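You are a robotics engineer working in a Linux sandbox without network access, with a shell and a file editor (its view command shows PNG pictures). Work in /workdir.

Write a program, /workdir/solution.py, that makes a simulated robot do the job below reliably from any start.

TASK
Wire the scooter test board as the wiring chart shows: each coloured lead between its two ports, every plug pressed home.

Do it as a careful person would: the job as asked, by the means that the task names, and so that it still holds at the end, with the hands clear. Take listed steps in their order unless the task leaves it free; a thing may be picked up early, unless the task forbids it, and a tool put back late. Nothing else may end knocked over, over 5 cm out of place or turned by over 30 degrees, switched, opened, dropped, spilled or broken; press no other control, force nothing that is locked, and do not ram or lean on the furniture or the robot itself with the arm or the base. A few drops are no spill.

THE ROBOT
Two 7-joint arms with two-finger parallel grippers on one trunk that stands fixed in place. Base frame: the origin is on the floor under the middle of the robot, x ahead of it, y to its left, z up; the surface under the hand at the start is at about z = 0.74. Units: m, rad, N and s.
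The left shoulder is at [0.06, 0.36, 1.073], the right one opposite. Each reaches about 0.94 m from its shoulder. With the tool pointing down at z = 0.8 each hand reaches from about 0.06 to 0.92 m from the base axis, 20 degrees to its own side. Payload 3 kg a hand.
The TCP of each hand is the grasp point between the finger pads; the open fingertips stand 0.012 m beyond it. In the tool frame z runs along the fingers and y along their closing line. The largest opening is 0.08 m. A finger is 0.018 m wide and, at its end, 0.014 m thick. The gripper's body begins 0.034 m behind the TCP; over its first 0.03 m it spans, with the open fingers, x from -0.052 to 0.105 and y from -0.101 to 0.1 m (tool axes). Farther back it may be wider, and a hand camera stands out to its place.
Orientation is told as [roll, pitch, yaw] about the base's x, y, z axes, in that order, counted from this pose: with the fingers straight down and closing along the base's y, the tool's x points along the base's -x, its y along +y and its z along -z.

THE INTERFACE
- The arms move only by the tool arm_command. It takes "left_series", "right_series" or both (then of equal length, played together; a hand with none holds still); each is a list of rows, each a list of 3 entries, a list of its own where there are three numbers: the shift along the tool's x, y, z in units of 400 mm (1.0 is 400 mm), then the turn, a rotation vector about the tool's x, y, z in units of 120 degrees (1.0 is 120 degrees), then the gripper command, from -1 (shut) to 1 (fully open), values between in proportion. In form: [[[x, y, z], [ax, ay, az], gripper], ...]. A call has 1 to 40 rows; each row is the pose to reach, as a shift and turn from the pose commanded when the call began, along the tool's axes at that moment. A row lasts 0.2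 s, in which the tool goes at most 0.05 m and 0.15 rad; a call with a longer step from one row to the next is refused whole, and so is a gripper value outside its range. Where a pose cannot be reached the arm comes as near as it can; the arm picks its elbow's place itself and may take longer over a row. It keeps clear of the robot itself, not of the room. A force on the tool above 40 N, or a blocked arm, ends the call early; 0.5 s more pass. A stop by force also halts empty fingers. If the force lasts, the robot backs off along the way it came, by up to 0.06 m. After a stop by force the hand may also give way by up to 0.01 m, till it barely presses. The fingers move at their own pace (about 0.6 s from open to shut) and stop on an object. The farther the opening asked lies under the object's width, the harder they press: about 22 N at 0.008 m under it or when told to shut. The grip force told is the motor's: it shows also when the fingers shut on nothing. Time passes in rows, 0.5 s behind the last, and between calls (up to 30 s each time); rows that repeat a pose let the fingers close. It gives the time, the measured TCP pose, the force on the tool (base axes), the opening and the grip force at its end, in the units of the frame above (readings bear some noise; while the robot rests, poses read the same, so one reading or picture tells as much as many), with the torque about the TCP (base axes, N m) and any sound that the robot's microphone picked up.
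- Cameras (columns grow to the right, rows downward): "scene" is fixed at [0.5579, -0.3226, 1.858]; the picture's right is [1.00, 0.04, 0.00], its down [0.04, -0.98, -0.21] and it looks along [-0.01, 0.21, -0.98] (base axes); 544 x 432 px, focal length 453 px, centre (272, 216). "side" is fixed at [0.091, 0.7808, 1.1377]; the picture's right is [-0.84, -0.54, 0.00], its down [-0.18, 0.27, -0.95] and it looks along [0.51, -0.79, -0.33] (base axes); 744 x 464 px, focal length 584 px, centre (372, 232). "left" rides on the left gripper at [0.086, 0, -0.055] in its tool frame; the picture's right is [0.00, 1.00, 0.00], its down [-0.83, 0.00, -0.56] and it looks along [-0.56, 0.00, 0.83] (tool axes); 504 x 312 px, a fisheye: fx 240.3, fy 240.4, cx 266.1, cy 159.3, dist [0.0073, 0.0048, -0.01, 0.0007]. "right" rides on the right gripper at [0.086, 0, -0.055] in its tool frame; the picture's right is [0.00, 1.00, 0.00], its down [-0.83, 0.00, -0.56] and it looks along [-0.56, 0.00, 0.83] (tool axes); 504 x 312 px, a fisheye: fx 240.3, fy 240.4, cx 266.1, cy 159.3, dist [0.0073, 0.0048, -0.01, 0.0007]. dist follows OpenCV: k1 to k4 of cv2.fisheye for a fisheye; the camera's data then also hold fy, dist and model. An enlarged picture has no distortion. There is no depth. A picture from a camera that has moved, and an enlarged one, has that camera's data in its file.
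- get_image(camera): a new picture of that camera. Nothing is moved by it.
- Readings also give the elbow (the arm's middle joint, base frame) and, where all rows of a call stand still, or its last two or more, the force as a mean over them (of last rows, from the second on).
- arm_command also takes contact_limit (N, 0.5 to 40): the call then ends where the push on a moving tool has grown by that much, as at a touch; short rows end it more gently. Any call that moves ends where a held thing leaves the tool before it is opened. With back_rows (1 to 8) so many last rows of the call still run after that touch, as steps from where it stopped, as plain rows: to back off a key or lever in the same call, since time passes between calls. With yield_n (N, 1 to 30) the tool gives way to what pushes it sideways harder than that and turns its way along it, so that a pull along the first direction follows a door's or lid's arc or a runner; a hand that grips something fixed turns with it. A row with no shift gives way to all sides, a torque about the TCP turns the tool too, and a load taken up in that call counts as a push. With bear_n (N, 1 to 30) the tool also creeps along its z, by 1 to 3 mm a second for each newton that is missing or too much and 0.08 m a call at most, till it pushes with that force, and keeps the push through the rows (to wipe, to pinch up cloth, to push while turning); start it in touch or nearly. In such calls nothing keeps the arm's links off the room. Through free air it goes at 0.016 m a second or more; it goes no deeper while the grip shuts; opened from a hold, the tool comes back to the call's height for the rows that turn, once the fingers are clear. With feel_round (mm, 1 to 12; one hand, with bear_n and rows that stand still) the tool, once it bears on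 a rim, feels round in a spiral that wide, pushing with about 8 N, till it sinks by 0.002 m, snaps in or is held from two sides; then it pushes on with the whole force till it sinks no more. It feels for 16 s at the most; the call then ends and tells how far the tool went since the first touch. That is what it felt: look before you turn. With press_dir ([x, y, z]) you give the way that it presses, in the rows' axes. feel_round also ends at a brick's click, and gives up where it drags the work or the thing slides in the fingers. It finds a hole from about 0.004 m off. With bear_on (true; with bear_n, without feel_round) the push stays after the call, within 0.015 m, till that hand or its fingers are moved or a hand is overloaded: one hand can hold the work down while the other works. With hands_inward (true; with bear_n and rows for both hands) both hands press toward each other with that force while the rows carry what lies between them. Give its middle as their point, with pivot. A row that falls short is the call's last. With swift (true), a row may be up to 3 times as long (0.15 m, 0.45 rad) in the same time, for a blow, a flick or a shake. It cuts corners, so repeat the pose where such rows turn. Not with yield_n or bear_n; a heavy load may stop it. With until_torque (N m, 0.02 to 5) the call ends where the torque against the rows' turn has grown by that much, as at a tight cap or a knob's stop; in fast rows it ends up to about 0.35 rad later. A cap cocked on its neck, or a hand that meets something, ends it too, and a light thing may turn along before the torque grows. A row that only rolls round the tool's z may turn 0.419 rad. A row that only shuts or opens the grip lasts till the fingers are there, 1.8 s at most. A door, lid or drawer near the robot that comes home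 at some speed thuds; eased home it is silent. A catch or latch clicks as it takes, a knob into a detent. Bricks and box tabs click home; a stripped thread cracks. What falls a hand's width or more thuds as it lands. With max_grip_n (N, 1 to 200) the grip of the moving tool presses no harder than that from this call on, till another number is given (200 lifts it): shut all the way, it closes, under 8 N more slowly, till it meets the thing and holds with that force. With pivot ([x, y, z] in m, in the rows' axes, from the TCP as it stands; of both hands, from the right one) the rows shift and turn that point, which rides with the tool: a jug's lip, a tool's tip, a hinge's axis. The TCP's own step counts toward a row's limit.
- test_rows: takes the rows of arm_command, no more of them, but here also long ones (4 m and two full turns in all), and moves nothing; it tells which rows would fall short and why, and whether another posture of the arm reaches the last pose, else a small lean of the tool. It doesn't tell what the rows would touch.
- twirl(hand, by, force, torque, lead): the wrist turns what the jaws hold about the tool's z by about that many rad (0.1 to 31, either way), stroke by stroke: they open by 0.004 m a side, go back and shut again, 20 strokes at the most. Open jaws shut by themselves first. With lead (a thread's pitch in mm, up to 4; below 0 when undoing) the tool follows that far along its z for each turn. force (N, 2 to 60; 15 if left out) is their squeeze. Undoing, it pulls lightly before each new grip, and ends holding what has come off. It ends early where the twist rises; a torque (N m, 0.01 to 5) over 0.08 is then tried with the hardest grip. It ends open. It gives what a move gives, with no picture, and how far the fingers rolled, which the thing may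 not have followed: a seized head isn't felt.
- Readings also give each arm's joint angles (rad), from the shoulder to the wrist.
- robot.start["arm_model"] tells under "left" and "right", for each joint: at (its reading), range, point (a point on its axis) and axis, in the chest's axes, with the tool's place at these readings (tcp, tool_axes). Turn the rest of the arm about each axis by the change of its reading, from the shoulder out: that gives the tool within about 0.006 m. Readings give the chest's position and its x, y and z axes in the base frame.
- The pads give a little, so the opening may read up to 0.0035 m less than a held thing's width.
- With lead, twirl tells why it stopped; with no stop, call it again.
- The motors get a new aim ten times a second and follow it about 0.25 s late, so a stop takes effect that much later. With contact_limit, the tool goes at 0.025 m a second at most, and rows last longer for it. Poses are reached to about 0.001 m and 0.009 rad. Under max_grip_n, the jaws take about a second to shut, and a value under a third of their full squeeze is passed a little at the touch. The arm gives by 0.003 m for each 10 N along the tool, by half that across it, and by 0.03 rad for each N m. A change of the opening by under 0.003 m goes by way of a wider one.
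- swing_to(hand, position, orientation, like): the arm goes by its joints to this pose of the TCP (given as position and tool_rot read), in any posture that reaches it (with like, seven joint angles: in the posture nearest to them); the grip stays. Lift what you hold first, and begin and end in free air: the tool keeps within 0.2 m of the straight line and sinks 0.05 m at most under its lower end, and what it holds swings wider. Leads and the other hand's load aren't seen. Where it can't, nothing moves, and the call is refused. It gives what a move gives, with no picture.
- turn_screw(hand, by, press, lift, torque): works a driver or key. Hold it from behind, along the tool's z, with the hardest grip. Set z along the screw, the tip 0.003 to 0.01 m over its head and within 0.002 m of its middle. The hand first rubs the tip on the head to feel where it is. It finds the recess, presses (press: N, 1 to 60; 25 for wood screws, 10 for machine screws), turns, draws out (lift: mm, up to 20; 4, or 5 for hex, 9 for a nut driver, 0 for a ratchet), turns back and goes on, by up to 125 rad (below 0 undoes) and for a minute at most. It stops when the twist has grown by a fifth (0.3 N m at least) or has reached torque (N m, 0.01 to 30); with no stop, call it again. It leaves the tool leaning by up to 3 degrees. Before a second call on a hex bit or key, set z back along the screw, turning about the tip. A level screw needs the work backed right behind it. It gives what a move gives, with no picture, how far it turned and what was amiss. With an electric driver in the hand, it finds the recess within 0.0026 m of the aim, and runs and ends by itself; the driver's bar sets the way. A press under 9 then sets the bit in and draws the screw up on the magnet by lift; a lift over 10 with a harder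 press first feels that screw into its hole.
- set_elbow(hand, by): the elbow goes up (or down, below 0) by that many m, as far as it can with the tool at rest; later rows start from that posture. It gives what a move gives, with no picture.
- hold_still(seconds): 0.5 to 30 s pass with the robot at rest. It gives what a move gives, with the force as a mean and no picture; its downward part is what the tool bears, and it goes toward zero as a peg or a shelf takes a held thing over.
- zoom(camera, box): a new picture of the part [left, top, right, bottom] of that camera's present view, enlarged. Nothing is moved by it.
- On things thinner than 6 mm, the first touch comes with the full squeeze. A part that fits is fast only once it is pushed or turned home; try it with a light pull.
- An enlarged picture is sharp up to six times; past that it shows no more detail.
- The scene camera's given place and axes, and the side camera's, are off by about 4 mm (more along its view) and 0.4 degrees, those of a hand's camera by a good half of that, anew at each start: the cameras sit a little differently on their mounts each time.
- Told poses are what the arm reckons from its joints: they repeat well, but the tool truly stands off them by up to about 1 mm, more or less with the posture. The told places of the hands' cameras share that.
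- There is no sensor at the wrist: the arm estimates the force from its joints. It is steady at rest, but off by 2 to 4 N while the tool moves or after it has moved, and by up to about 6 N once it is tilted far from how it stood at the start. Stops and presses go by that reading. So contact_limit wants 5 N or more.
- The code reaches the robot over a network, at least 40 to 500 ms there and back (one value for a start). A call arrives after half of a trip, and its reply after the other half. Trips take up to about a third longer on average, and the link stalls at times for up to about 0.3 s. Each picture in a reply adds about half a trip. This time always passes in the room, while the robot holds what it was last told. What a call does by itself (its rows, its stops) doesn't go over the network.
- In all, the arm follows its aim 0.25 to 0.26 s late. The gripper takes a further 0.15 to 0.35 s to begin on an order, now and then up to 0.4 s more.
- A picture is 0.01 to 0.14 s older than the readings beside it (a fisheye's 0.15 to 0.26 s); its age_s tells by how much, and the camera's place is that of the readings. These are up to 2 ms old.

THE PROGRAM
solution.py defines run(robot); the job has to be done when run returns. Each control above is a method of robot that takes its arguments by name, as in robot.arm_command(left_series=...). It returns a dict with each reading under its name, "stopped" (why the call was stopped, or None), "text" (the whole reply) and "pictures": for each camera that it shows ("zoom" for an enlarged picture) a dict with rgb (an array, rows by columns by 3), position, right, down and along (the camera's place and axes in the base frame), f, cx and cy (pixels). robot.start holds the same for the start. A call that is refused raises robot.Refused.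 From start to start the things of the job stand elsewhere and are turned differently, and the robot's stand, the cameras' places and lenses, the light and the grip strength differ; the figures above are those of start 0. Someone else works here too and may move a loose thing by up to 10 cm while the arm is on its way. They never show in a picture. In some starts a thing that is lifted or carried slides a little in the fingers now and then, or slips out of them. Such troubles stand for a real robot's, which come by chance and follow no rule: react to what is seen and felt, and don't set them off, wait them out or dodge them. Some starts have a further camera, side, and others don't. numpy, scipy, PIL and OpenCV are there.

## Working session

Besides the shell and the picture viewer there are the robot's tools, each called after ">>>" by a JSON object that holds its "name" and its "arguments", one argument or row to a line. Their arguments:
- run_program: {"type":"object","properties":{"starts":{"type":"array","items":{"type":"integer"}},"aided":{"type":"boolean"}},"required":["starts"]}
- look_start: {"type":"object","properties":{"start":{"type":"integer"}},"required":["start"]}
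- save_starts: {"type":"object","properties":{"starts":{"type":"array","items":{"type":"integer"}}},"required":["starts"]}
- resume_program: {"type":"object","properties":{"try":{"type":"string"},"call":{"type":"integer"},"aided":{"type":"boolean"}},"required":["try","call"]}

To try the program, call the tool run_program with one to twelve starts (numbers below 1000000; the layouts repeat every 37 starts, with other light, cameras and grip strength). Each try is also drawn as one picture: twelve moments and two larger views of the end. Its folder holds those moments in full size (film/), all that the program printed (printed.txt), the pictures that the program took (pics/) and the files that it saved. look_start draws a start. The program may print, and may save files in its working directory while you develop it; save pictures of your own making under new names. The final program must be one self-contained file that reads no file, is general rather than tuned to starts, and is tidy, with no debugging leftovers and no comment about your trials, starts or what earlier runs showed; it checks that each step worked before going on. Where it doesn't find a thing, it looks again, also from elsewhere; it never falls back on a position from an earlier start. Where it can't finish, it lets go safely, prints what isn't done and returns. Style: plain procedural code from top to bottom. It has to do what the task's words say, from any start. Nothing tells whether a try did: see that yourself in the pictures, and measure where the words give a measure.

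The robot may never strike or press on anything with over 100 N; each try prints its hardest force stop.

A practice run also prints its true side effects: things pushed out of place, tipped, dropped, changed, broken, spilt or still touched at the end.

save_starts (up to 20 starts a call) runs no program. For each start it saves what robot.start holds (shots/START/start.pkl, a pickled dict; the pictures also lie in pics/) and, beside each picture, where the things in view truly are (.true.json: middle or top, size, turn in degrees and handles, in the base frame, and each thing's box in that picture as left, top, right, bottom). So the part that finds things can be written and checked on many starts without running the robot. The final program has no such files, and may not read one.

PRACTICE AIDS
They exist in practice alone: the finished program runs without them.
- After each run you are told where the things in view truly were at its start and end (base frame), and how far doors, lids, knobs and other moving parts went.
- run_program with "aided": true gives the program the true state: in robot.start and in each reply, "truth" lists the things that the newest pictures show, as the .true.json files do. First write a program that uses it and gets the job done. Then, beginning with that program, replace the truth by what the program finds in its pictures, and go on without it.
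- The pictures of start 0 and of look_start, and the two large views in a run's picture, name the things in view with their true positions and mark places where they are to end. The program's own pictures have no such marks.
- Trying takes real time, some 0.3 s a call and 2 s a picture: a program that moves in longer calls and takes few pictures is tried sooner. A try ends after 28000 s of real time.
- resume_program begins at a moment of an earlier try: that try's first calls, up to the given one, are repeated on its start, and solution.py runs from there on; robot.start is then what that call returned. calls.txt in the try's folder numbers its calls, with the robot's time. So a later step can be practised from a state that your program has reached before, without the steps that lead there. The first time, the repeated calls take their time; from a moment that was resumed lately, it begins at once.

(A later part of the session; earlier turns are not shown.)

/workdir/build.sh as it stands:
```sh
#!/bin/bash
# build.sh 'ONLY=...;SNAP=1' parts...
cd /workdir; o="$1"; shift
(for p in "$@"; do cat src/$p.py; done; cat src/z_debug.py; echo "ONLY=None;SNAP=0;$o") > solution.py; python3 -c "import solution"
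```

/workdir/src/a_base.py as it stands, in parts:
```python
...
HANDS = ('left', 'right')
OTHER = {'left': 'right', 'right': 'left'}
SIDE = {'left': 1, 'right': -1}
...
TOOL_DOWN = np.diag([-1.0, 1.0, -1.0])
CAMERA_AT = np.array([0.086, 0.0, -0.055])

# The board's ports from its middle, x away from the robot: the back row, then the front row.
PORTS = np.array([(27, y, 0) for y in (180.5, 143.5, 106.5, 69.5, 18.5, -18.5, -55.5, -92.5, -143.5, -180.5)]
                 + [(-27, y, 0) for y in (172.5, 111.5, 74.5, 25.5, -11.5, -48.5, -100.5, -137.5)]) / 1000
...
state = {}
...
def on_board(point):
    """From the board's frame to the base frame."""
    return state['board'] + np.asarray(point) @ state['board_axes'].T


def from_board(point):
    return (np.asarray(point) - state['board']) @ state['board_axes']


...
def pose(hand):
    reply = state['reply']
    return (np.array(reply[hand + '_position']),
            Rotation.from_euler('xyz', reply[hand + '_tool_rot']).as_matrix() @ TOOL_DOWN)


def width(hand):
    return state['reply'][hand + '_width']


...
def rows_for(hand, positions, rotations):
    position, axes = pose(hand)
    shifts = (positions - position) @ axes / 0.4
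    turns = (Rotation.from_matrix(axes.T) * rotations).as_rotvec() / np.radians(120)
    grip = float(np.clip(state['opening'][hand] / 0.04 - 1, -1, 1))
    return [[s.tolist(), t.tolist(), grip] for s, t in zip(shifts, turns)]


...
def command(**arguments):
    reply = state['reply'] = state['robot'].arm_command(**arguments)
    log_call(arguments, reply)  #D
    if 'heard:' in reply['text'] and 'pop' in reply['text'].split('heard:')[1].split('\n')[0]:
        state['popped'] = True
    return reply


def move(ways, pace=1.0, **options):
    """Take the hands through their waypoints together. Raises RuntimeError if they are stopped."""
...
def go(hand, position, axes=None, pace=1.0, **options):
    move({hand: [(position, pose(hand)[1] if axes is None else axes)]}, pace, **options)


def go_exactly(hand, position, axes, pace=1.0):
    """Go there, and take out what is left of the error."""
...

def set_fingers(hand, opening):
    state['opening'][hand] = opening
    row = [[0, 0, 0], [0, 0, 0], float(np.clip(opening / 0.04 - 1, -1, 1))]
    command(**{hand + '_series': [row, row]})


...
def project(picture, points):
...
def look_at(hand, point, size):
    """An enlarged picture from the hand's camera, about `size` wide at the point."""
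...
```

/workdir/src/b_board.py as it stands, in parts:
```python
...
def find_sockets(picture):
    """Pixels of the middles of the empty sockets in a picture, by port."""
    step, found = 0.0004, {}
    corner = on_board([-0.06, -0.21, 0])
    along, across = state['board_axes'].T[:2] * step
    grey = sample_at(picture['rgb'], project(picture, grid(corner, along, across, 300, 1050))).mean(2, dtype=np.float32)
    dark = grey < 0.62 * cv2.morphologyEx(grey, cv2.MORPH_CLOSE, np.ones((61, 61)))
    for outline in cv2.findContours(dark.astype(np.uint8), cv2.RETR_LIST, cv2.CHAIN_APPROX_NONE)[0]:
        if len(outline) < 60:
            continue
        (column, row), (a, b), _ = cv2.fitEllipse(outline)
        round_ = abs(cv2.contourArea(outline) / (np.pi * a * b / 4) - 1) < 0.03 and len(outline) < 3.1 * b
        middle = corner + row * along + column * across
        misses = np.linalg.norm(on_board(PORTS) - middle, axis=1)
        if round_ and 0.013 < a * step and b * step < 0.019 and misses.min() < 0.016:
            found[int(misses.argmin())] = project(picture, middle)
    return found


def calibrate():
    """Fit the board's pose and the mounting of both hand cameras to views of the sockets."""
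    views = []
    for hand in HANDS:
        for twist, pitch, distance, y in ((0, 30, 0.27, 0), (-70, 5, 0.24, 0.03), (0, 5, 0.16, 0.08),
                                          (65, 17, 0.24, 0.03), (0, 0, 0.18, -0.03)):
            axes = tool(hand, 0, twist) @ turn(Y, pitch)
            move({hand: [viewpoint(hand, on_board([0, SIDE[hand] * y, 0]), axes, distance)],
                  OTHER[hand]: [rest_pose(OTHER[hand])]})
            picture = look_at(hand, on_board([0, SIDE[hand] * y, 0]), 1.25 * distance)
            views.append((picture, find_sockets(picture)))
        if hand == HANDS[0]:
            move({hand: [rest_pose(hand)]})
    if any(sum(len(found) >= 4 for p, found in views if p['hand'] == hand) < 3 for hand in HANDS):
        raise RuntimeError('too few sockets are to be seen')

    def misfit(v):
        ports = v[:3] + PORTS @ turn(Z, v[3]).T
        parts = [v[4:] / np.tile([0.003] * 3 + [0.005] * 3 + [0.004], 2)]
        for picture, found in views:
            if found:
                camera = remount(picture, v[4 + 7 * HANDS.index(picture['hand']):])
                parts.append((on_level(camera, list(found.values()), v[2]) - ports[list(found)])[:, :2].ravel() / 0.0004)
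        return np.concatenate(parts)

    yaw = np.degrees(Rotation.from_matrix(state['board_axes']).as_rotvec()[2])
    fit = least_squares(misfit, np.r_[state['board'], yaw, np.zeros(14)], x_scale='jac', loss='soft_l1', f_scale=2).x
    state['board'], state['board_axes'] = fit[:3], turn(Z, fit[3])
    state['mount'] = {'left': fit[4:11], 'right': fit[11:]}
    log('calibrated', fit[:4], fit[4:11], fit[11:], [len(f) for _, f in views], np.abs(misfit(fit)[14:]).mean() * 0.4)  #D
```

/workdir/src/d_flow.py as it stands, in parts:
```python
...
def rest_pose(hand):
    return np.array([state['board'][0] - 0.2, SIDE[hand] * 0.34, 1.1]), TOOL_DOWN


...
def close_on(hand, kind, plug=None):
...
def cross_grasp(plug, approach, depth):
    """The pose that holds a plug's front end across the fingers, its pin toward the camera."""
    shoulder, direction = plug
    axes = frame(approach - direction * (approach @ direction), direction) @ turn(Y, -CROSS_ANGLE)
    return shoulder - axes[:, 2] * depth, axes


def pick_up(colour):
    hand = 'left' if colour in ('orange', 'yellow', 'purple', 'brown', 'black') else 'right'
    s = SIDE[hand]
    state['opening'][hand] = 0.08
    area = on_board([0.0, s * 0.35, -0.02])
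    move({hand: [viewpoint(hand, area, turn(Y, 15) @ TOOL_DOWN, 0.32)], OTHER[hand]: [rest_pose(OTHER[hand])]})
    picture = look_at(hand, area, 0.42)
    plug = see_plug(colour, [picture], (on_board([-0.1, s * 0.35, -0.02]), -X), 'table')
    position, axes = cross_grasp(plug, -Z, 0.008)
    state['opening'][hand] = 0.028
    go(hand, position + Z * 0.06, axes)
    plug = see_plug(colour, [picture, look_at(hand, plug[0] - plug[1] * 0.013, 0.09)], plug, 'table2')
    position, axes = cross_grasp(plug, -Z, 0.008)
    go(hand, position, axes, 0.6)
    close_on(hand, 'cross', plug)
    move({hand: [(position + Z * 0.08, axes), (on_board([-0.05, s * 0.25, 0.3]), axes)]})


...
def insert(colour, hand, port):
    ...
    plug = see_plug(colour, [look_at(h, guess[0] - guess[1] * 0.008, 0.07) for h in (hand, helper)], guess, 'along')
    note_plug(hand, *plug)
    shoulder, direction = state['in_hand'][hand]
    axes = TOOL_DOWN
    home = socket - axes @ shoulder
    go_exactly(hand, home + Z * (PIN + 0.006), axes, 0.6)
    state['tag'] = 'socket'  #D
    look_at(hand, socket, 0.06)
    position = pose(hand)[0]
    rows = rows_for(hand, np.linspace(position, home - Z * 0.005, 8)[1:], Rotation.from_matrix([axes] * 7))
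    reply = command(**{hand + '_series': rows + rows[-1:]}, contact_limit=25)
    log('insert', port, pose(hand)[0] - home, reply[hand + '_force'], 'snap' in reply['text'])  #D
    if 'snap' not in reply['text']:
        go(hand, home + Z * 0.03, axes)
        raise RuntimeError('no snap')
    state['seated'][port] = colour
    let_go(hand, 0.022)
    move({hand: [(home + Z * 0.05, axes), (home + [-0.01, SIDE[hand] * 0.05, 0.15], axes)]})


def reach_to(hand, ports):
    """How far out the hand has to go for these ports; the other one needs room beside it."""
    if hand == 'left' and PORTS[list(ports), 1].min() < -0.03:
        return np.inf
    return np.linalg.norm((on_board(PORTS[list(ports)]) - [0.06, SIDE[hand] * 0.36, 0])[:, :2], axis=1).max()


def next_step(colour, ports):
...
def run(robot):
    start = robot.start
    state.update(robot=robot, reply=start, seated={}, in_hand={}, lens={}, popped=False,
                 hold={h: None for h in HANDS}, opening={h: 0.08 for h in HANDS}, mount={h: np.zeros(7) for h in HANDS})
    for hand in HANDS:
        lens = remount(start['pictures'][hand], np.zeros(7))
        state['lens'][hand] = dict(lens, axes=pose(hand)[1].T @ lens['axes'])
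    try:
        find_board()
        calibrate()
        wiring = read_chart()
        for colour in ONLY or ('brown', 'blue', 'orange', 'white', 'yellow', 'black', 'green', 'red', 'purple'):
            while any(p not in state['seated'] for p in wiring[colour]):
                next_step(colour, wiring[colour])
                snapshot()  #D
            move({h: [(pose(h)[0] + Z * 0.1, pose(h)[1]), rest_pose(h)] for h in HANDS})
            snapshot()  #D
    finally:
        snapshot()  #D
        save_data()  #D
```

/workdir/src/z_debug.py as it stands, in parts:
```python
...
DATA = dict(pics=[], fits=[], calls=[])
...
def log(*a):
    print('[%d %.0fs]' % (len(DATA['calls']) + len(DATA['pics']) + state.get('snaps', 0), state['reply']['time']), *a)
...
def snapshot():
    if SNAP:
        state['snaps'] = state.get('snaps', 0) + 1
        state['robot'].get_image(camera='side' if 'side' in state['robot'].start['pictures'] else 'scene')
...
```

View /workdir/runs/010_start0/film.png

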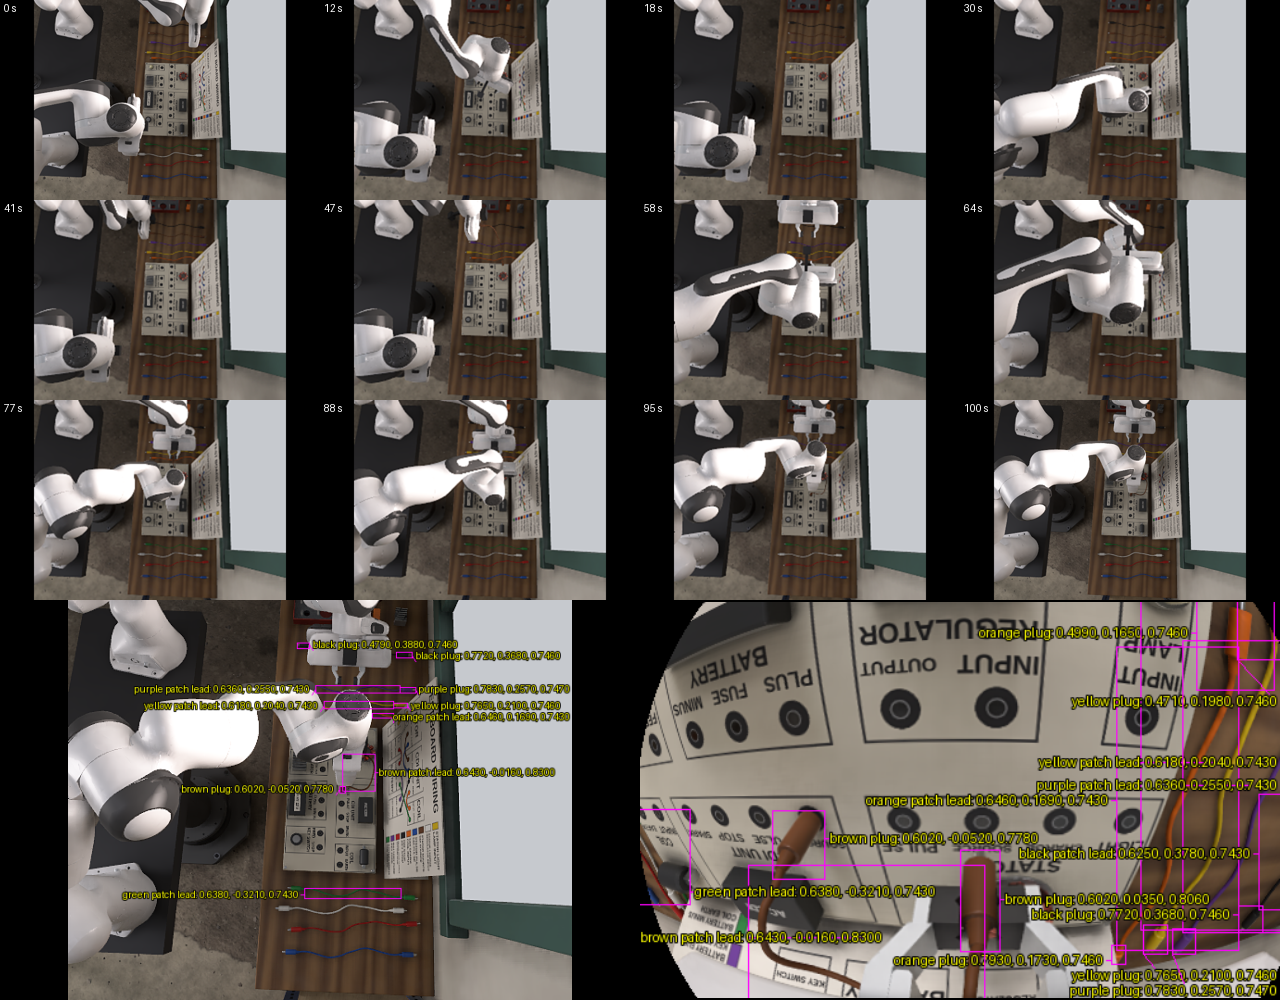

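```bash
cd /workdir && python3 - <<'E'
s=open('src/b_board.py').read()
s=s.replace("""        round_ = abs(cv2.contourArea(outline) / (np.pi * a * b / 4) - 1) < 0.03 and len(outline) < 3.1 * b
        middle = corner + row * along + column * across
        misses = np.linalg.norm(on_board(PORTS) - middle, axis=1)
        if round_ and 0.013 < a * step and b * step < 0.019 and misses.min() < 0.016:
            found[int(misses.argmin())] = project(picture, middle)
""","""        if not 0.013 < a * step <= b * step < 0.019 or len(outline) > 3.1 * b:
            continue
        middle = corner + row * along + column * across
        misses = np.linalg.norm(on_board(PORTS) - middle, axis=1)
        if abs(cv2.contourArea(outline) / (np.pi * a * b / 4) - 1) < 0.03 and misses.min() < 0.016:
            found[int(misses.argmin())] = project(picture, middle)
""")
s=s.replace('''def calibrate():''','''def feel_board(hand):
    """The board's height, by a touch of the shut fingers between the rows of ports."""
    spot = on_board([0, SIDE[hand] * 0.05, FINGERTIP])
    state['opening'][hand] = 0.004
    go(hand, spot + Z * 0.012, TOOL_DOWN, 0.7)
    reply = push(hand, spot - Z * 0.012, 6)
    if not reply['stopped']:
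        raise RuntimeError('the board is not felt where it was seen')
    height = pose(hand)[0][2] - FINGERTIP
    log('felt', hand, height, reply[hand + '_force'])  #D
    go(hand, spot + Z * 0.06)
    state['opening'][hand] = 0.08
    return height


def calibrate():''')
s=s.replace("""    views = []
""","""    views, heights = [], []
""").replace("(0, 0, 0.18, -0.03))","(0, 0, 0.125, 0.02))").replace("""        if hand == HANDS[0]:
            move({hand: [rest_pose(hand)]})
""","""        heights.append(feel_board(hand))
        go(hand, *rest_pose(hand))
""").replace("parts = [v[4:] / np.tile([0.003] * 3 + [0.005] * 3 + [0.004], 2)]","parts = [v[4:] / np.tile([0.003] * 3 + [0.005] * 3 + [0.004], 2), (v[2] - np.array(heights)) / 0.00005]")
s=s.replace("misfit(fit)[14:]","misfit(fit)[16:]")
s=s.replace("""    yaw = np.degrees(Rotation.from_matrix(state['board_axes']).as_rotvec()[2])
""","""    DATA['cal'] = ([(p['index'], f) for p, f in views], heights)  #D
    yaw = np.degrees(Rotation.from_matrix(state['board_axes']).as_rotvec()[2])
""")
open('src/b_board.py','w').write(s)
s=open('src/a_base.py').read()
s=s.replace("CAMERA_AT = np.array([0.086, 0.0, -0.055])\n","CAMERA_AT = np.array([0.086, 0.0, -0.055])\nFINGERTIP = 0.012\n")
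s=s.replace("""    if 'heard:' in reply['text'] and 'pop' in reply['text'].split('heard:')[1].split('\\n')[0]:
""","""    if 'pop' in str(reply.get('heard')):
""")
s=s.replace('''def set_fingers(''','''def push(hand, position, force):
    """Go straight and slowly toward the position until the hand meets that force."""
    start, axes = pose(hand)
    count = int(np.linalg.norm(position - start) / 0.003) + 1
    rows = rows_for(hand, np.linspace(start, position, count + 1)[1:], Rotation.from_matrix([axes] * count))
    return command(**{hand + '_series': rows + rows[-1:]}, contact_limit=force)


def set_fingers(''')
open('src/a_base.py','w').write(s)
s=open('src/d_flow.py').read()
s=s.replace("""    position = pose(hand)[0]
    rows = rows_for(hand, np.linspace(position, home - Z * 0.005, 8)[1:], Rotation.from_matrix([axes] * 7))
    reply = command(**{hand + '_series': rows + rows[-1:]}, contact_limit=25)
""","""    reply = push(hand, home - Z * 0.009, 25)
""")
s=s.replace("""    if 'snap' not in reply['text']:""","""    state['tag'] = 'pressed'  #D
    look_at(hand, socket, 0.06)  #D
    if 'snap' not in str(reply.get('heard')):""")
s=s.replace('''def reach_to(''','''def unplug(hand, port):
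    """Take a seated plug along the fingers and draw it out."""
    socket = on_board(PORTS[port])
    state['opening'][hand] = 0.022
    move({hand: [(socket + Z * 0.2, TOOL_DOWN)], OTHER[hand]: [rest_pose(OTHER[hand])]})
    go(hand, socket + Z * 0.06, TOOL_DOWN, 0.6)
    go_exactly(hand, socket + Z * 0.025, TOOL_DOWN, 0.5)
    close_on(hand, 'along', (socket, -Z))
    del state['seated'][port]
    go(hand, socket + Z * 0.05, TOOL_DOWN, 0.3)
    go(hand, socket + Z * 0.25, TOOL_DOWN)


def regroup():
    """After a mishap: note what the hands still hold, and draw the empty ones back."""
    for hand in HANDS:
        if state['hold'][hand] and width(hand) < (0.0015 if state['hold'][hand] == 'cable' else 0.0095):
            state['hold'][hand] = None
        if not state['hold'][hand]:
            set_fingers(hand, max(width(hand), 0.024))
            position, axes = pose(hand)
            go(hand, position - axes[:, 2] * 0.08)


def reach_to(''')
s=s.replace("""    else:
        pick_up(colour)
""","""    elif len(free) == 1:
        unplug(min(HANDS, key=lambda h: reach_to(h, ports)), next(p for p in ports if p not in free))
    else:
        pick_up(colour)
""")
s=s.replace("""            while any(p not in state['seated'] for p in wiring[colour]):
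                next_step(colour, wiring[colour])
                snapshot()  #D
""","""            mishaps = 0
            while any(p not in state['seated'] for p in wiring[colour]) and mishaps < 3:
                try:
                    next_step(colour, wiring[colour])
                except RuntimeError as error:
                    log('MISHAP', colour, error)  #D
                    snapshot()  #D
                    mishaps += 1
                    regroup()
            if any(state['hold'].values()):
                return
""")
s=s.replace("""    position, axes = cross_grasp(plug, -Z, 0.008)
    state['opening'][hand] = 0.028
""","""    if from_board(plug[0])[1] < -0.41 or plug[1][0] > -0.5:
        raise RuntimeError('skip')
    position, axes = cross_grasp(plug, -Z, 0.008)
    state['opening'][hand] = 0.028
""")
open('src/d_flow.py','w').write(s)
E
./build.sh "SNAP=1" a_base b_board c_truth d_flow
```

```text
(no output)
```

>>> {"name": "run_program", "arguments": {
  "starts": [0,1,2,3,5,6,10,21,27,29,30,33],
  "aided": true
}}

```text
start 0: the program ran to its end; ended at 475 s after 381 calls; force stops 5, the hardest at 40 N; side effects: none; picture: runs/011_start0/film.png
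truly, at the start (base frame, m): orange patch lead middle [0.646, 0.169, 0.743]; orange plug middle [0.499, 0.165, 0.746], turned -88.0 degrees; orange plug middle [0.793, 0.173, 0.746], turned -88.0 degrees; yellow patch lead middle [0.618, 0.204, 0.743]; yellow plug middle [0.471, 0.198, 0.746], turned -88.0 degrees; yellow plug middle [0.765, 0.21, 0.746], turned -88.0 degrees; purple patch lead middle [0.637, 0.26, 0.743]; purple plug middle [0.49, 0.262, 0.746], turned -91.0 degrees; purple plug middle [0.784, 0.257, 0.746], turned -91.0 degrees; brown patch lead middle [0.629, 0.314, 0.743]; brown plug middle [0.481, 0.32, 0.746], turned -92.0 degrees; brown plug middle [0.776, 0.308, 0.746], turned -92.0 degrees; black patch lead middle [0.625, 0.378, 0.743]; black plug middle [0.479, 0.388, 0.746], turned -94.0 degrees; black plug middle [0.772, 0.368, 0.746], turned -94.0 degrees; green patch lead middle [0.638, -0.321, 0.743]
truly, at the end (base frame, m): orange patch lead middle [0.646, -0.195, 0.816]; orange plug middle [0.603, -0.214, 0.777], turned -93.0 degrees; orange plug middle [0.603, -0.163, 0.777], turned -96.0 degrees; yellow patch lead middle [0.61, 0.091, 0.827]; yellow plug middle [0.549, 0.102, 0.777], turned -95.0 degrees; yellow plug middle [0.602, 0.11, 0.777], turned -95.0 degrees; purple patch lead middle [0.59, -0.13, 0.824]; purple plug middle [0.549, -0.171, 0.777], turned -95.0 degrees; purple plug middle [0.549, -0.082, 0.777], turned -98.0 degrees; brown patch lead middle [0.646, -0.015, 0.814]; brown plug middle [0.603, -0.052, 0.777], turned -95.0 degrees; brown plug middle [0.603, 0.036, 0.777], turned -95.0 degrees; black patch lead middle [0.625, 0.378, 0.743]; black plug middle [0.479, 0.388, 0.746], turned -94.0 degrees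; black plug middle [0.772, 0.368, 0.746], turned -94.0 degrees; green patch lead middle [0.638, -0.321, 0.743]
 far: 5, the hardest at 40 N'] ('right', [0.5471, -0.0343, 0.9168], [-1.3, -1.4, -0.8], 0.0403, [2.484, -0.672, -1.969, 2.267, 0.948, 0.354, 1.011])
[367 455s]     None ['stops so far: 5, the hardest at 40 N'] ('right', [0.5473, -0.0342, 0.9168], [-0.3, -1.4, -0.6], 0.0122, [2.484, -0.672, -1.969, 2.267, 0.948, 0.354, 1.011])
[367 455s] in hand right (array([-0.    , -0.    ,  0.0266]), array([-0.0039, -0.    ,  1.    ]))
[368 457s]     None ['stops so far: 5, the hardest at 40 N'] ('left', [0.5471, -0.0106, 0.9049], [1.1, -0.4, -2.3], 0.0302, [2.714, -0.648, -2.091, 2.199, 0.817, 0.279, -1.923])
[369 458s]     None ['stops so far: 5, the hardest at 40 N'] ('left', [0.5472, 0.0564, 0.9648], [0.8, -1.6, -3.6], 0.0302, [2.403, -0.412, -1.923, 2.299, 0.881, 0.496, -1.939])
[369 458s] step purple {'left': None, 'right': 'along'} [14]
[370 463s]     None ['stops so far: 5, the hardest at 40 N'] ('left', [0.5479, 0.0784, 0.9053], [2.3, -0.9, -1.0], 0.0302, [2.454, -0.567, -2.025, 2.314, 0.829, 0.403, -2.026]) ('right', [0.5484, -0.0816, 0.8552], [-0.9, -0.9, -0.4], 0.0122, [2.672, -0.684, -2.14, 2.121, -0.833, 0.803, 1.065])
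[372 463s] plug along purple (array([ 0.5464, -0.082 ,  0.828 ]), array([-0.0476,  0.    , -0.9989])) off guess [-0.002  -0.0004 -0.0005] 3.0
[372 463s] in hand right (array([ 0.002 , -0.    ,  0.0272]), array([0.0456, 0.    , 0.999 ]))
[373 464s]     None ['stops so far: 5, the hardest at 40 N'] ('right', [0.5499, -0.0825, 0.807], [-1.4, -0.5, 0.4], 0.0122, [2.676, -0.846, -2.162, 2.082, -1.03, 0.812, 1.168])
[375 467s]     None ['heard: snap', 'stops so far: 5, the hardest at 40 N'] ('right', [0.5502, -0.0813, 0.7911], [-3.5, -4.2, 20.3], 0.0122, [2.667, -0.922, -2.152, 2.061, -1.114, 0.834, 1.208])
[375 467s] insert 14 [ 0.      0.0007 -0.0008] [-3.5, -4.2, 20.3] True
[377 469s]     None ['stops so far: 5, the hardest at 40 N'] ('right', [0.5501, -0.0813, 0.7912], [-0.6, -1.3, 0.6], 0.022, [2.665, -0.922, -2.15, 2.061, -1.112, 0.838, 1.208])
[378 471s]     None ['stops so far: 5, the hardest at 40 N'] ('right', [0.5404, -0.1331, 0.9344], [0.2, -0.5, -1.5], 0.022, [2.253, -0.688, -1.745, 2.215, -0.85, 0.983, 1.011])
[379 475s]     None ['stops so far: 5, the hardest at 40 N'] ('left', [0.3745, 0.3393, 1.1001], [1.2, -1.4, -0.9], 0.0302, [2.145, 1.189, -2.353, 2.625, 0.721, 1.56, -0.644]) ('right', [0.3742, -0.3395, 1.1001], [-1.0, 0.0, 0.2], 0.022, [1.166, -1.218, -0.805, 2.618, -0.74, 1.595, 0.799])
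[381 475s] real time 783.1738674640656

start 1: the program ran to its end; ended at 552 s after 388 calls; force stops 8, the hardest at 51 N; side effects: none; picture: runs/011_start1/film.png
truly, at the start (base frame, m): orange patch lead middle [0.601, 0.162, 0.743]; orange plug middle [0.454, 0.157, 0.746], turned -88.0 degrees; orange plug middle [0.748, 0.167, 0.746], turned -88.0 degrees; yellow patch lead middle [0.629, 0.234, 0.743]; yellow plug middle [0.482, 0.236, 0.746], turned -91.0 degrees; yellow plug middle [0.776, 0.231, 0.746], turned -91.0 degrees; purple patch lead middle [0.635, 0.277, 0.743]; purple plug middle [0.487, 0.275, 0.746], turned -89.0 degrees; purple plug middle [0.782, 0.279, 0.746], turned -89.0 degrees; brown patch lead middle [0.632, 0.329, 0.743]; brown plug middle [0.485, 0.325, 0.746], turned -88.0 degrees; brown plug middle [0.779, 0.333, 0.746], turned -88.0 degrees; black patch lead middle [0.619, 0.379, 0.743]; black plug middle [0.472, 0.392, 0.746], turned -95.0 degrees; black plug middle [0.765, 0.365, 0.746], turned -95.0 degrees; green patch lead middle [0.65, -0.316, 0.743]
truly, at the end (base frame, m): orange patch lead middle [0.644, -0.193, 0.818]; orange plug middle [0.603, -0.214, 0.777], turned -84.0 degrees; orange plug middle [0.602, -0.163, 0.777], turned -103.0 degrees; yellow patch lead middle [0.609, 0.088, 0.82]; yellow plug middle [0.548, 0.102, 0.777], turned -103.0 degrees; yellow plug middle [0.602, 0.11, 0.777], turned -98.0 degrees; purple patch lead middle [0.589, -0.129, 0.824]; purple plug middle [0.548, -0.171, 0.777], turned -88.0 degrees; purple plug middle [0.548, -0.082, 0.777], turned -99.0 degrees; brown patch lead middle [0.631, 0.327, 0.743]; brown plug middle [0.484, 0.325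, 0.747], turned -88.0 degrees; brown plug middle [0.779, 0.333, 0.747], turned -88.0 degrees; black patch lead middle [0.611, -0.181, 0.828]; black plug middle [0.548, -0.208, 0.777], turned -91.0 degrees; black plug middle [0.603, -0.126, 0.777], turned -94.0 degrees; green patch lead middle [0.65, -0.316, 0.743]
 ['stops so far: 8, the hardest at 51 N'] ('right', [0.5478, -0.0361, 0.9165], [-1.1, 1.7, -3.3], 0.0397, [2.489, -0.663, -1.988, 2.258, 1.026, 0.394, 0.939])
[374 530s]     None ['stops so far: 8, the hardest at 51 N'] ('right', [0.5477, -0.0363, 0.9165], [-2.1, 1.6, -2.8], 0.0118, [2.489, -0.661, -1.988, 2.258, 1.026, 0.396, 0.939])
[374 530s] in hand right (array([-0.0001, -0.    ,  0.0265]), array([ 0.0014, -0.    ,  1.    ]))
[375 531s]     None ['stops so far: 8, the hardest at 51 N'] ('left', [0.5479, -0.0116, 0.905], [-0.5, 0.3, 0.0], 0.0298, [2.709, -0.658, -2.084, 2.199, 0.787, 0.271, -1.899])
[376 533s]     None ['stops so far: 8, the hardest at 51 N'] ('left', [0.5484, 0.0559, 0.9647], [-0.3, 0.4, -0.3], 0.0298, [2.395, -0.431, -1.913, 2.295, 0.845, 0.487, -1.913])
[376 533s] step purple {'left': None, 'right': 'along'} [14]
[377 537s]     None ['stops so far: 8, the hardest at 51 N'] ('left', [0.5469, 0.0778, 0.9055], [0.2, -0.4, 0.9], 0.0298, [2.438, -0.581, -2.009, 2.318, 0.801, 0.394, -2.011]) ('right', [0.5482, -0.0817, 0.8544], [-1.3, 0.1, -1.2], 0.0118, [2.679, -0.674, -2.154, 2.129, -0.822, 0.778, 1.058])
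[379 537s] plug along purple (array([ 0.548, -0.082,  0.827]), array([ 0.,  0., -1.])) off guess [-0.0004 -0.0005 -0.0009] 1.0
[379 537s] in hand right (array([ 0.0003, -0.    ,  0.0274]), array([ 0.003, -0.   ,  1.   ]))
[380 540s]     None ['stops so far: 8, the hardest at 51 N'] ('right', [0.5481, -0.0825, 0.8072], [-0.4, 2.4, -0.9], 0.0118, [2.686, -0.834, -2.171, 2.087, -1.023, 0.806, 1.166])
[382 542s]     None ['heard: snap', 'stops so far: 8, the hardest at 51 N'] ('right', [0.5483, -0.0815, 0.7909], [-6.5, -1.9, 18.1], 0.0118, [2.677, -0.906, -2.162, 2.066, -1.101, 0.829, 1.201])
[382 542s] insert 14 [-0.      0.0005 -0.001 ] [-6.5, -1.9, 18.1] True
[384 545s]     None ['stops so far: 8, the hardest at 51 N'] ('right', [0.5483, -0.0815, 0.791], [-0.8, -0.1, -2.0], 0.0218, [2.677, -0.906, -2.162, 2.066, -1.101, 0.831, 1.203])
[385 547s]     None ['stops so far: 8, the hardest at 51 N'] ('right', [0.5392, -0.1329, 0.9332], [-0.8, 1.5, -1.4], 0.0218, [2.257, -0.674, -1.754, 2.218, -0.833, 0.972, 1.004])
[386 551s]     None ['stops so far: 8, the hardest at 51 N'] ('left', [0.3754, 0.3397, 1.0995], [0.6, 0.6, -0.1], 0.0298, [0.384, -0.805, -0.272, 2.679, -0.204, 1.253, 0.26]) ('right', [0.3747, -0.3393, 1.1011], [-0.3, 1.8, -0.4], 0.0218, [1.157, -1.206, -0.796, 2.618, -0.737, 1.588, 0.796])
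[388 551s] real time 828.2499437332153

start 2: the program ran to its end; ended at 676 s after 394 calls; force stops 2, the hardest at 40 N; side effects: none; picture: runs/011_start2/film.png
truly, at the start (base frame, m): orange patch lead middle [0.612, 0.231, 0.743]; orange plug middle [0.465, 0.222, 0.746], turned -87.0 degrees; orange plug middle [0.759, 0.239, 0.746], turned -87.0 degrees; yellow patch lead middle [0.591, 0.276, 0.743]; yellow plug middle [0.443, 0.272, 0.746], turned -88.0 degrees; yellow plug middle [0.738, 0.279, 0.746], turned -88.0 degrees; purple patch lead middle [0.565, 0.332, 0.743]; purple plug middle [0.418, 0.338, 0.746], turned -92.0 degrees; purple plug middle [0.712, 0.325, 0.746], turned -92.0 degrees; brown patch lead middle [0.6, 0.373, 0.743]; brown plug middle [0.453, 0.374, 0.746], turned -90.0 degrees; brown plug middle [0.747, 0.373, 0.746], turned -90.0 degrees; black patch lead middle [0.536, 0.411, 0.743]; black plug middle [0.389, 0.414, 0.746], turned -91.0 degrees; black plug middle [0.683, 0.408, 0.746], turned -91.0 degrees; green patch lead middle [0.55, -0.268, 0.743]
truly, at the end (base frame, m): orange patch lead middle [0.594, -0.144, 0.815]; orange plug middle [0.552, -0.164, 0.777], turned -85.0 degrees; orange plug middle [0.552, -0.113, 0.777], turned -103.0 degrees; yellow patch lead middle [0.558, 0.142, 0.827]; yellow plug middle [0.498, 0.152, 0.777], turned -87.0 degrees; yellow plug middle [0.552, 0.16, 0.777], turned -99.0 degrees; purple patch lead middle [0.538, -0.081, 0.823]; purple plug middle [0.498, -0.121, 0.777], turned -91.0 degrees; purple plug middle [0.498, -0.032, 0.777], turned -100.0 degrees; brown patch lead middle [0.594, 0.034, 0.817]; brown plug middle [0.553, -0.002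, 0.777], turned -94.0 degrees; brown plug middle [0.552, 0.086, 0.777], turned -96.0 degrees; black patch lead middle [0.562, -0.132, 0.827]; black plug middle [0.498, -0.158, 0.777], turned -95.0 degrees; black plug middle [0.552, -0.076, 0.777], turned -92.0 degrees; green patch lead middle [0.55, -0.268, 0.743]
5, 0.024, 1.587])
[380 650s]     None ['stops so far: 2, the hardest at 40 N'] ('right', [0.4982, 0.0159, 0.9141], [-3.2, -1.5, 0.4], 0.0123, [2.409, -1.025, -1.841, 2.417, 0.175, 0.023, 1.587])
[380 650s] in hand right (array([-0.0002, -0.    ,  0.0239]), array([-0.0015,  0.    ,  1.    ]))
[381 652s]     None ['stops so far: 2, the hardest at 40 N'] ('left', [0.4978, 0.0391, 0.9034], [1.9, -0.6, 0.3], 0.03, [0.182, 0.229, 0.337, 2.349, 1.424, 0.642, -2.309])
[382 654s]     None ['stops so far: 2, the hardest at 40 N'] ('left', [0.4979, 0.1061, 0.9638], [1.0, -1.1, 0.6], 0.03, [0.094, 0.009, 0.262, 2.452, 1.258, 0.813, -2.197])
[382 654s] step purple {'left': None, 'right': 'along'} [14]
[383 659s]     None ['stops so far: 2, the hardest at 40 N'] ('left', [0.4979, 0.1278, 0.9043], [2.4, -0.9, 0.5], 0.03, [0.075, 0.141, 0.241, 2.456, 1.328, 0.777, -2.372]) ('right', [0.4981, -0.0327, 0.8544], [0.3, 0.3, 2.5], 0.0123, [2.716, -0.709, -2.072, 2.169, -0.897, 0.815, 1.234])
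[385 659s] plug along purple (array([ 0.4964, -0.032 ,  0.83  ]), array([-0.0476,  0.    , -0.9989])) off guess [-0.0019  0.0007 -0.0004] 3.0
[385 659s] in hand right (array([0.0016, 0.    , 0.0244]), array([ 0.0446, -0.    ,  0.999 ]))
[386 662s]     None ['stops so far: 2, the hardest at 40 N'] ('right', [0.4989, -0.0316, 0.803], [0.4, 0.9, 1.8], 0.0123, [2.723, -0.904, -2.094, 2.122, -1.126, 0.85, 1.351])
[388 666s]     stopped in row 10 (right hand): the force on the tool changed by as much as was asked; the commanded pose now lies on the row's line, as far along as the tool got ['heard: snap', 'stops so far: 2, the hardest at 40 N'] ('right', [0.4989, -0.032, 0.7882], [0.2, -0.2, 4.4], 0.0123, [2.714, -0.972, -2.086, 2.105, -1.203, 0.885, 1.382])
[388 666s] insert 14 [-0.0005 -0.0001  0.0002] [0.2, -0.2, 4.4] True
[390 668s]     None ['stops so far: 2, the hardest at 40 N'] ('right', [0.4989, -0.032, 0.7884], [0.1, 0.0, 4.0], 0.0221, [2.716, -0.972, -2.086, 2.105, -1.203, 0.887, 1.384])
[391 670s]     None ['stops so far: 2, the hardest at 40 N'] ('right', [0.4898, -0.0823, 0.9376], [-0.7, 1.8, 0.2], 0.0221, [2.292, -0.761, -1.651, 2.271, -0.923, 1.033, 1.203])
[392 674s]     None ['stops so far: 2, the hardest at 40 N'] ('left', [0.3241, 0.34, 1.0996], [1.5, -1.0, -0.1], 0.03, [-0.422, -1.059, 0.394, 2.773, 0.346, 1.403, -0.278]) ('right', [0.3248, -0.3395, 1.1001], [-0.1, 0.6, 2.5], 0.0221, [1.199, -1.433, -0.738, 2.707, -0.742, 1.752, 0.908])
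[394 674s] real time 967.6860446929932

start 3: the program ran to its end; ended at 558 s after 386 calls; force stops 0; side effects: none; picture: runs/011_start3/film.png
truly, at the start (base frame, m): orange patch lead middle [0.651, 0.108, 0.743]; orange plug middle [0.503, 0.11, 0.746], turned -91.0 degrees; orange plug middle [0.798, 0.106, 0.746], turned -91.0 degrees; yellow patch lead middle [0.698, 0.168, 0.743]; yellow plug middle [0.552, 0.185, 0.746], turned -97.0 degrees; yellow plug middle [0.844, 0.151, 0.746], turned -97.0 degrees; purple patch lead middle [0.645, 0.229, 0.743]; purple plug middle [0.497, 0.237, 0.746], turned -93.0 degrees; purple plug middle [0.791, 0.22, 0.746], turned -93.0 degrees; brown patch lead middle [0.71, 0.277, 0.743]; brown plug middle [0.563, 0.281, 0.746], turned -92.0 degrees; brown plug middle [0.857, 0.272, 0.746], turned -92.0 degrees; black patch lead middle [0.642, 0.332, 0.743]; black plug middle [0.495, 0.324, 0.746], turned -87.0 degrees; black plug middle [0.789, 0.34, 0.746], turned -87.0 degrees; green patch lead middle [0.686, -0.378, 0.743]
truly, at the end (base frame, m): orange patch lead middle [0.694, -0.242, 0.82]; orange plug middle [0.653, -0.264, 0.777], turned -82.0 degrees; orange plug middle [0.652, -0.213, 0.777], turned -103.0 degrees; yellow patch lead middle [0.657, 0.04, 0.83]; yellow plug middle [0.598, 0.052, 0.777], turned -95.0 degrees; yellow plug middle [0.652, 0.06, 0.777], turned -98.0 degrees; purple patch lead middle [0.638, -0.181, 0.825]; purple plug middle [0.598, -0.221, 0.777], turned -89.0 degrees; purple plug middle [0.598, -0.132, 0.777], turned -98.0 degrees; brown patch lead middle [0.693, -0.065, 0.817]; brown plug middle [0.652, -0.102, 0.777], turned -95.0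 degrees; brown plug middle [0.652, -0.014, 0.777], turned -96.0 degrees; black patch lead middle [0.661, -0.232, 0.828]; black plug middle [0.598, -0.258, 0.777], turned -91.0 degrees; black plug middle [0.652, -0.176, 0.777], turned -95.0 degrees; green patch lead middle [0.686, -0.378, 0.743]
478])) off guess [0. 0. 0.] 0.0
[338 486s] in hand left (array([-0.0001,  0.    ,  0.0075]), array([ 0.9702, -0.    , -0.2424]))
[339 488s] step purple {'left': 'cross', 'right': None} [14, 16]
[343 494s] plug cross purple (array([ 0.6156, -0.0064,  1.1185]), array([ 0.048,  0.816, -0.576])) off guess [ 0.0011 -0.0007 -0.0011] 3.0
[343 494s] in hand left (array([0.0002, 0.    , 0.0088]), array([ 0.9752,  0.    , -0.2212]))
[345 498s] in hand right (array([0.0002, 0.    , 0.0258]), array([-0.0002, -0.    ,  1.    ]))
[347 501s] step purple {'left': None, 'right': 'along'} [14, 16]
[349 503s] plug hang purple (array([ 0.616, -0.083,  0.994]), array([-0., -0., -1.])) off guess [ 0.0017 -0.013   0.0205] 0.0
[351 506s] plug hang2 purple (array([ 0.616, -0.083,  0.994]), array([-0., -0., -1.])) off guess [0. 0. 0.] 0.0
[355 509s] plug hang3 purple (array([ 0.616, -0.082,  0.994]), array([-0., -0., -1.])) off guess [0.    0.001 0.   ] 0.0
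[356 511s] in hand left (array([-0.001 , -0.    ,  0.0026]), array([ 0.9704, -0.    , -0.2413]))
[356 511s] step purple {'left': 'cross', 'right': 'along'} [14, 16]
[359 516s] plug along purple (array([ 0.598, -0.22 ,  0.827]), array([ 0.,  0., -1.])) off guess [ 0.0003 -0.0004 -0.0003] 0.0
[359 516s] in hand right (array([-0.0001, -0.    ,  0.0261]), array([-0.003,  0.   ,  1.   ]))
[362 521s]     None ['heard: snap'] ('right', [0.5983, -0.2202, 0.7898], [-4.5, -2.6, 23.1], 0.0117, [1.115, 0.766, -0.826, 2.112, 0.935, 0.679, -0.361])
[362 521s] insert 16 [ 0.001  -0.0006  0.0002] [-4.5, -2.6, 23.1] True
[365 525s] step purple {'left': 'cross', 'right': None} [14]
[369 531s] plug cross purple (array([ 0.598 , -0.0612,  0.9028]), array([ 0.    ,  0.8321, -0.5547])) off guess [0.0007 0.0008 0.0004] 1.0
[369 531s] in hand left (array([-0.0007,  0.    ,  0.0017]), array([ 0.9679,  0.    , -0.2513]))
[371 535s] in hand right (array([ 0.0005, -0.    ,  0.0245]), array([ 0.0058, -0.    ,  1.    ]))
[373 538s] step purple {'left': None, 'right': 'along'} [14]
[376 542s] plug along purple (array([ 0.598, -0.131,  0.829]), array([ 0.,  0., -1.])) off guess [ 0.0006 -0.0007  0.    ] 0.0
[376 542s] in hand right (array([-0.0001, -0.    ,  0.0245]), array([ 0.005, -0.   ,  1.   ]))
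[380 548s]     None ['heard: snap'] ('right', [0.5981, -0.1313, 0.7883], [-5.1, -3.7, 22.3], 0.0121, [1.332, 0.935, -0.951, 1.986, 1.072, 0.836, -0.246])
[380 548s] insert 14 [ 0.0008 -0.0007  0.0003] [-5.1, -3.7, 22.3] True
[386 557s] real time 904.2538197040558

start 5: the program ran to its end; ended at 508 s after 392 calls; force stops 3, the hardest at 40 N; side effects: none; picture: runs/011_start5/film.png
truly, at the start (base frame, m): orange patch lead middle [0.673, 0.219, 0.743]; orange plug middle [0.526, 0.221, 0.746], turned -91.0 degrees; orange plug middle [0.821, 0.217, 0.746], turned -91.0 degrees; yellow patch lead middle [0.712, 0.287, 0.743]; yellow plug middle [0.565, 0.291, 0.746], turned -92.0 degrees; yellow plug middle [0.859, 0.282, 0.746], turned -91.0 degrees; purple patch lead middle [0.638, 0.313, 0.743]; purple plug middle [0.491, 0.323, 0.746], turned -95.0 degrees; purple plug middle [0.785, 0.309, 0.746], turned -91.0 degrees; brown patch lead middle [0.654, 0.361, 0.743]; brown plug middle [0.507, 0.358, 0.746], turned -89.0 degrees; brown plug middle [0.801, 0.365, 0.746], turned -89.0 degrees; black patch lead middle [0.697, 0.413, 0.743]; black plug middle [0.551, 0.428, 0.746], turned -96.0 degrees; black plug middle [0.844, 0.399, 0.746], turned -96.0 degrees; green patch lead middle [0.668, -0.268, 0.743]
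truly, at the end (base frame, m): orange patch lead middle [0.693, -0.144, 0.817]; orange plug middle [0.652, -0.164, 0.777], turned -94.0 degrees; orange plug middle [0.652, -0.113, 0.777], turned -100.0 degrees; yellow patch lead middle [0.662, 0.147, 0.805]; yellow plug middle [0.598, 0.152, 0.777], turned -75.0 degrees; yellow plug middle [0.652, 0.16, 0.777], turned -97.0 degrees; purple patch lead middle [0.637, -0.081, 0.824]; purple plug middle [0.598, -0.121, 0.777], turned -88.0 degrees; purple plug middle [0.598, -0.032, 0.777], turned -102.0 degrees; brown patch lead middle [0.654, 0.36, 0.743]; brown plug middle [0.507, 0.358, 0.746], turned -89.0 degrees; brown plug middle [0.801, 0.364, 0.747], turned -86.0 degrees; black patch lead middle [0.66, -0.133, 0.828]; black plug middle [0.598, -0.158, 0.777], turned -91.0 degrees; black plug middle [0.652, -0.076, 0.777], turned -96.0 degrees; green patch lead middle [0.668, -0.268, 0.743]
ray([ 0.9694, -0.    , -0.2455]))
[377 485s]     None ['stops so far: 3, the hardest at 40 N'] ('right', [0.5979, 0.0153, 0.9164], [3.6, 3.4, 0.2], 0.04, [1.018, 0.555, -0.635, 1.979, 1.681, 1.094, 0.874])
[378 487s]     None ['stops so far: 3, the hardest at 40 N'] ('right', [0.5978, 0.0156, 0.9161], [3.5, 4.0, 0.6], 0.012, [1.018, 0.557, -0.635, 1.979, 1.679, 1.096, 0.873])
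[378 487s] in hand right (array([-0.0003, -0.    ,  0.0256]), array([-0.0052,  0.    ,  1.    ]))
[379 488s]     None ['stops so far: 3, the hardest at 40 N'] ('left', [0.598, 0.0395, 0.9046], [-1.5, 0.6, 1.7], 0.03, [1.009, 0.515, -0.672, 2.039, 1.517, 1.028, -2.234])
[380 490s]     None ['stops so far: 3, the hardest at 40 N'] ('left', [0.5979, 0.1057, 0.9647], [-0.5, -0.2, 1.7], 0.03, [0.983, 0.333, -0.761, 2.121, 1.326, 1.07, -2.187])
[380 490s] step purple {'left': None, 'right': 'along'} [14]
[381 494s]     None ['stops so far: 3, the hardest at 40 N'] ('left', [0.5977, 0.1289, 0.9046], [-1.8, 0.5, 2.9], 0.03, [0.916, 0.463, -0.738, 2.126, 1.433, 1.115, -2.33]) ('right', [0.5976, -0.032, 0.8548], [0.2, 2.7, -1.1], 0.012, [1.323, 0.768, -0.855, 1.862, 0.749, 0.874, 0.096])
[383 494s] plug along purple (array([ 0.598, -0.032,  0.83 ]), array([ 0.,  0., -1.])) off guess [0.0002 0.0001 0.0008] 0.0
[383 494s] in hand right (array([-0.0004,  0.    ,  0.0248]), array([-0.002,  0.   ,  1.   ]))
[384 496s]     None ['stops so far: 3, the hardest at 40 N'] ('right', [0.5969, -0.0315, 0.805], [1.7, 1.4, -1.5], 0.012, [1.264, 0.841, -0.766, 1.848, 0.81, 0.791, 0.056])
[386 499s]     None ['heard: snap', 'stops so far: 3, the hardest at 40 N'] ('right', [0.5978, -0.0318, 0.7886], [-4.8, -2.1, 17.8], 0.012, [1.251, 0.88, -0.752, 1.833, 0.841, 0.778, 0.042])
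[386 499s] insert 14 [ 0.0006 -0.0002 -0.0008] [-4.8, -2.1, 17.8] True
[388 501s]     None ['stops so far: 3, the hardest at 40 N'] ('right', [0.5978, -0.0317, 0.7888], [1.0, 1.3, 0.4], 0.022, [1.251, 0.878, -0.752, 1.834, 0.836, 0.778, 0.045])
[389 503s]     None ['stops so far: 3, the hardest at 40 N'] ('right', [0.5868, -0.0817, 0.9311], [0.3, 1.4, -0.9], 0.022, [1.417, 0.552, -1.004, 2.004, 0.599, 0.913, 0.091])
[390 507s]     None ['stops so far: 3, the hardest at 40 N'] ('left', [0.425, 0.3406, 1.1011], [-0.4, -0.8, -1.4], 0.03, [0.421, -0.625, -0.323, 2.557, -0.199, 1.194, 0.229]) ('right', [0.4234, -0.3392, 1.0997], [2.9, 0.4, -0.6], 0.022, [2.353, 0.808, -2.433, 2.539, 0.506, 1.309, -0.391])
[392 507s] real time 851.3883380889893

start 6: the program ran to its end; ended at 551 s after 389 calls; force stops 1, the hardest at 40 N; side effects: none; picture: runs/011_start6/film.png
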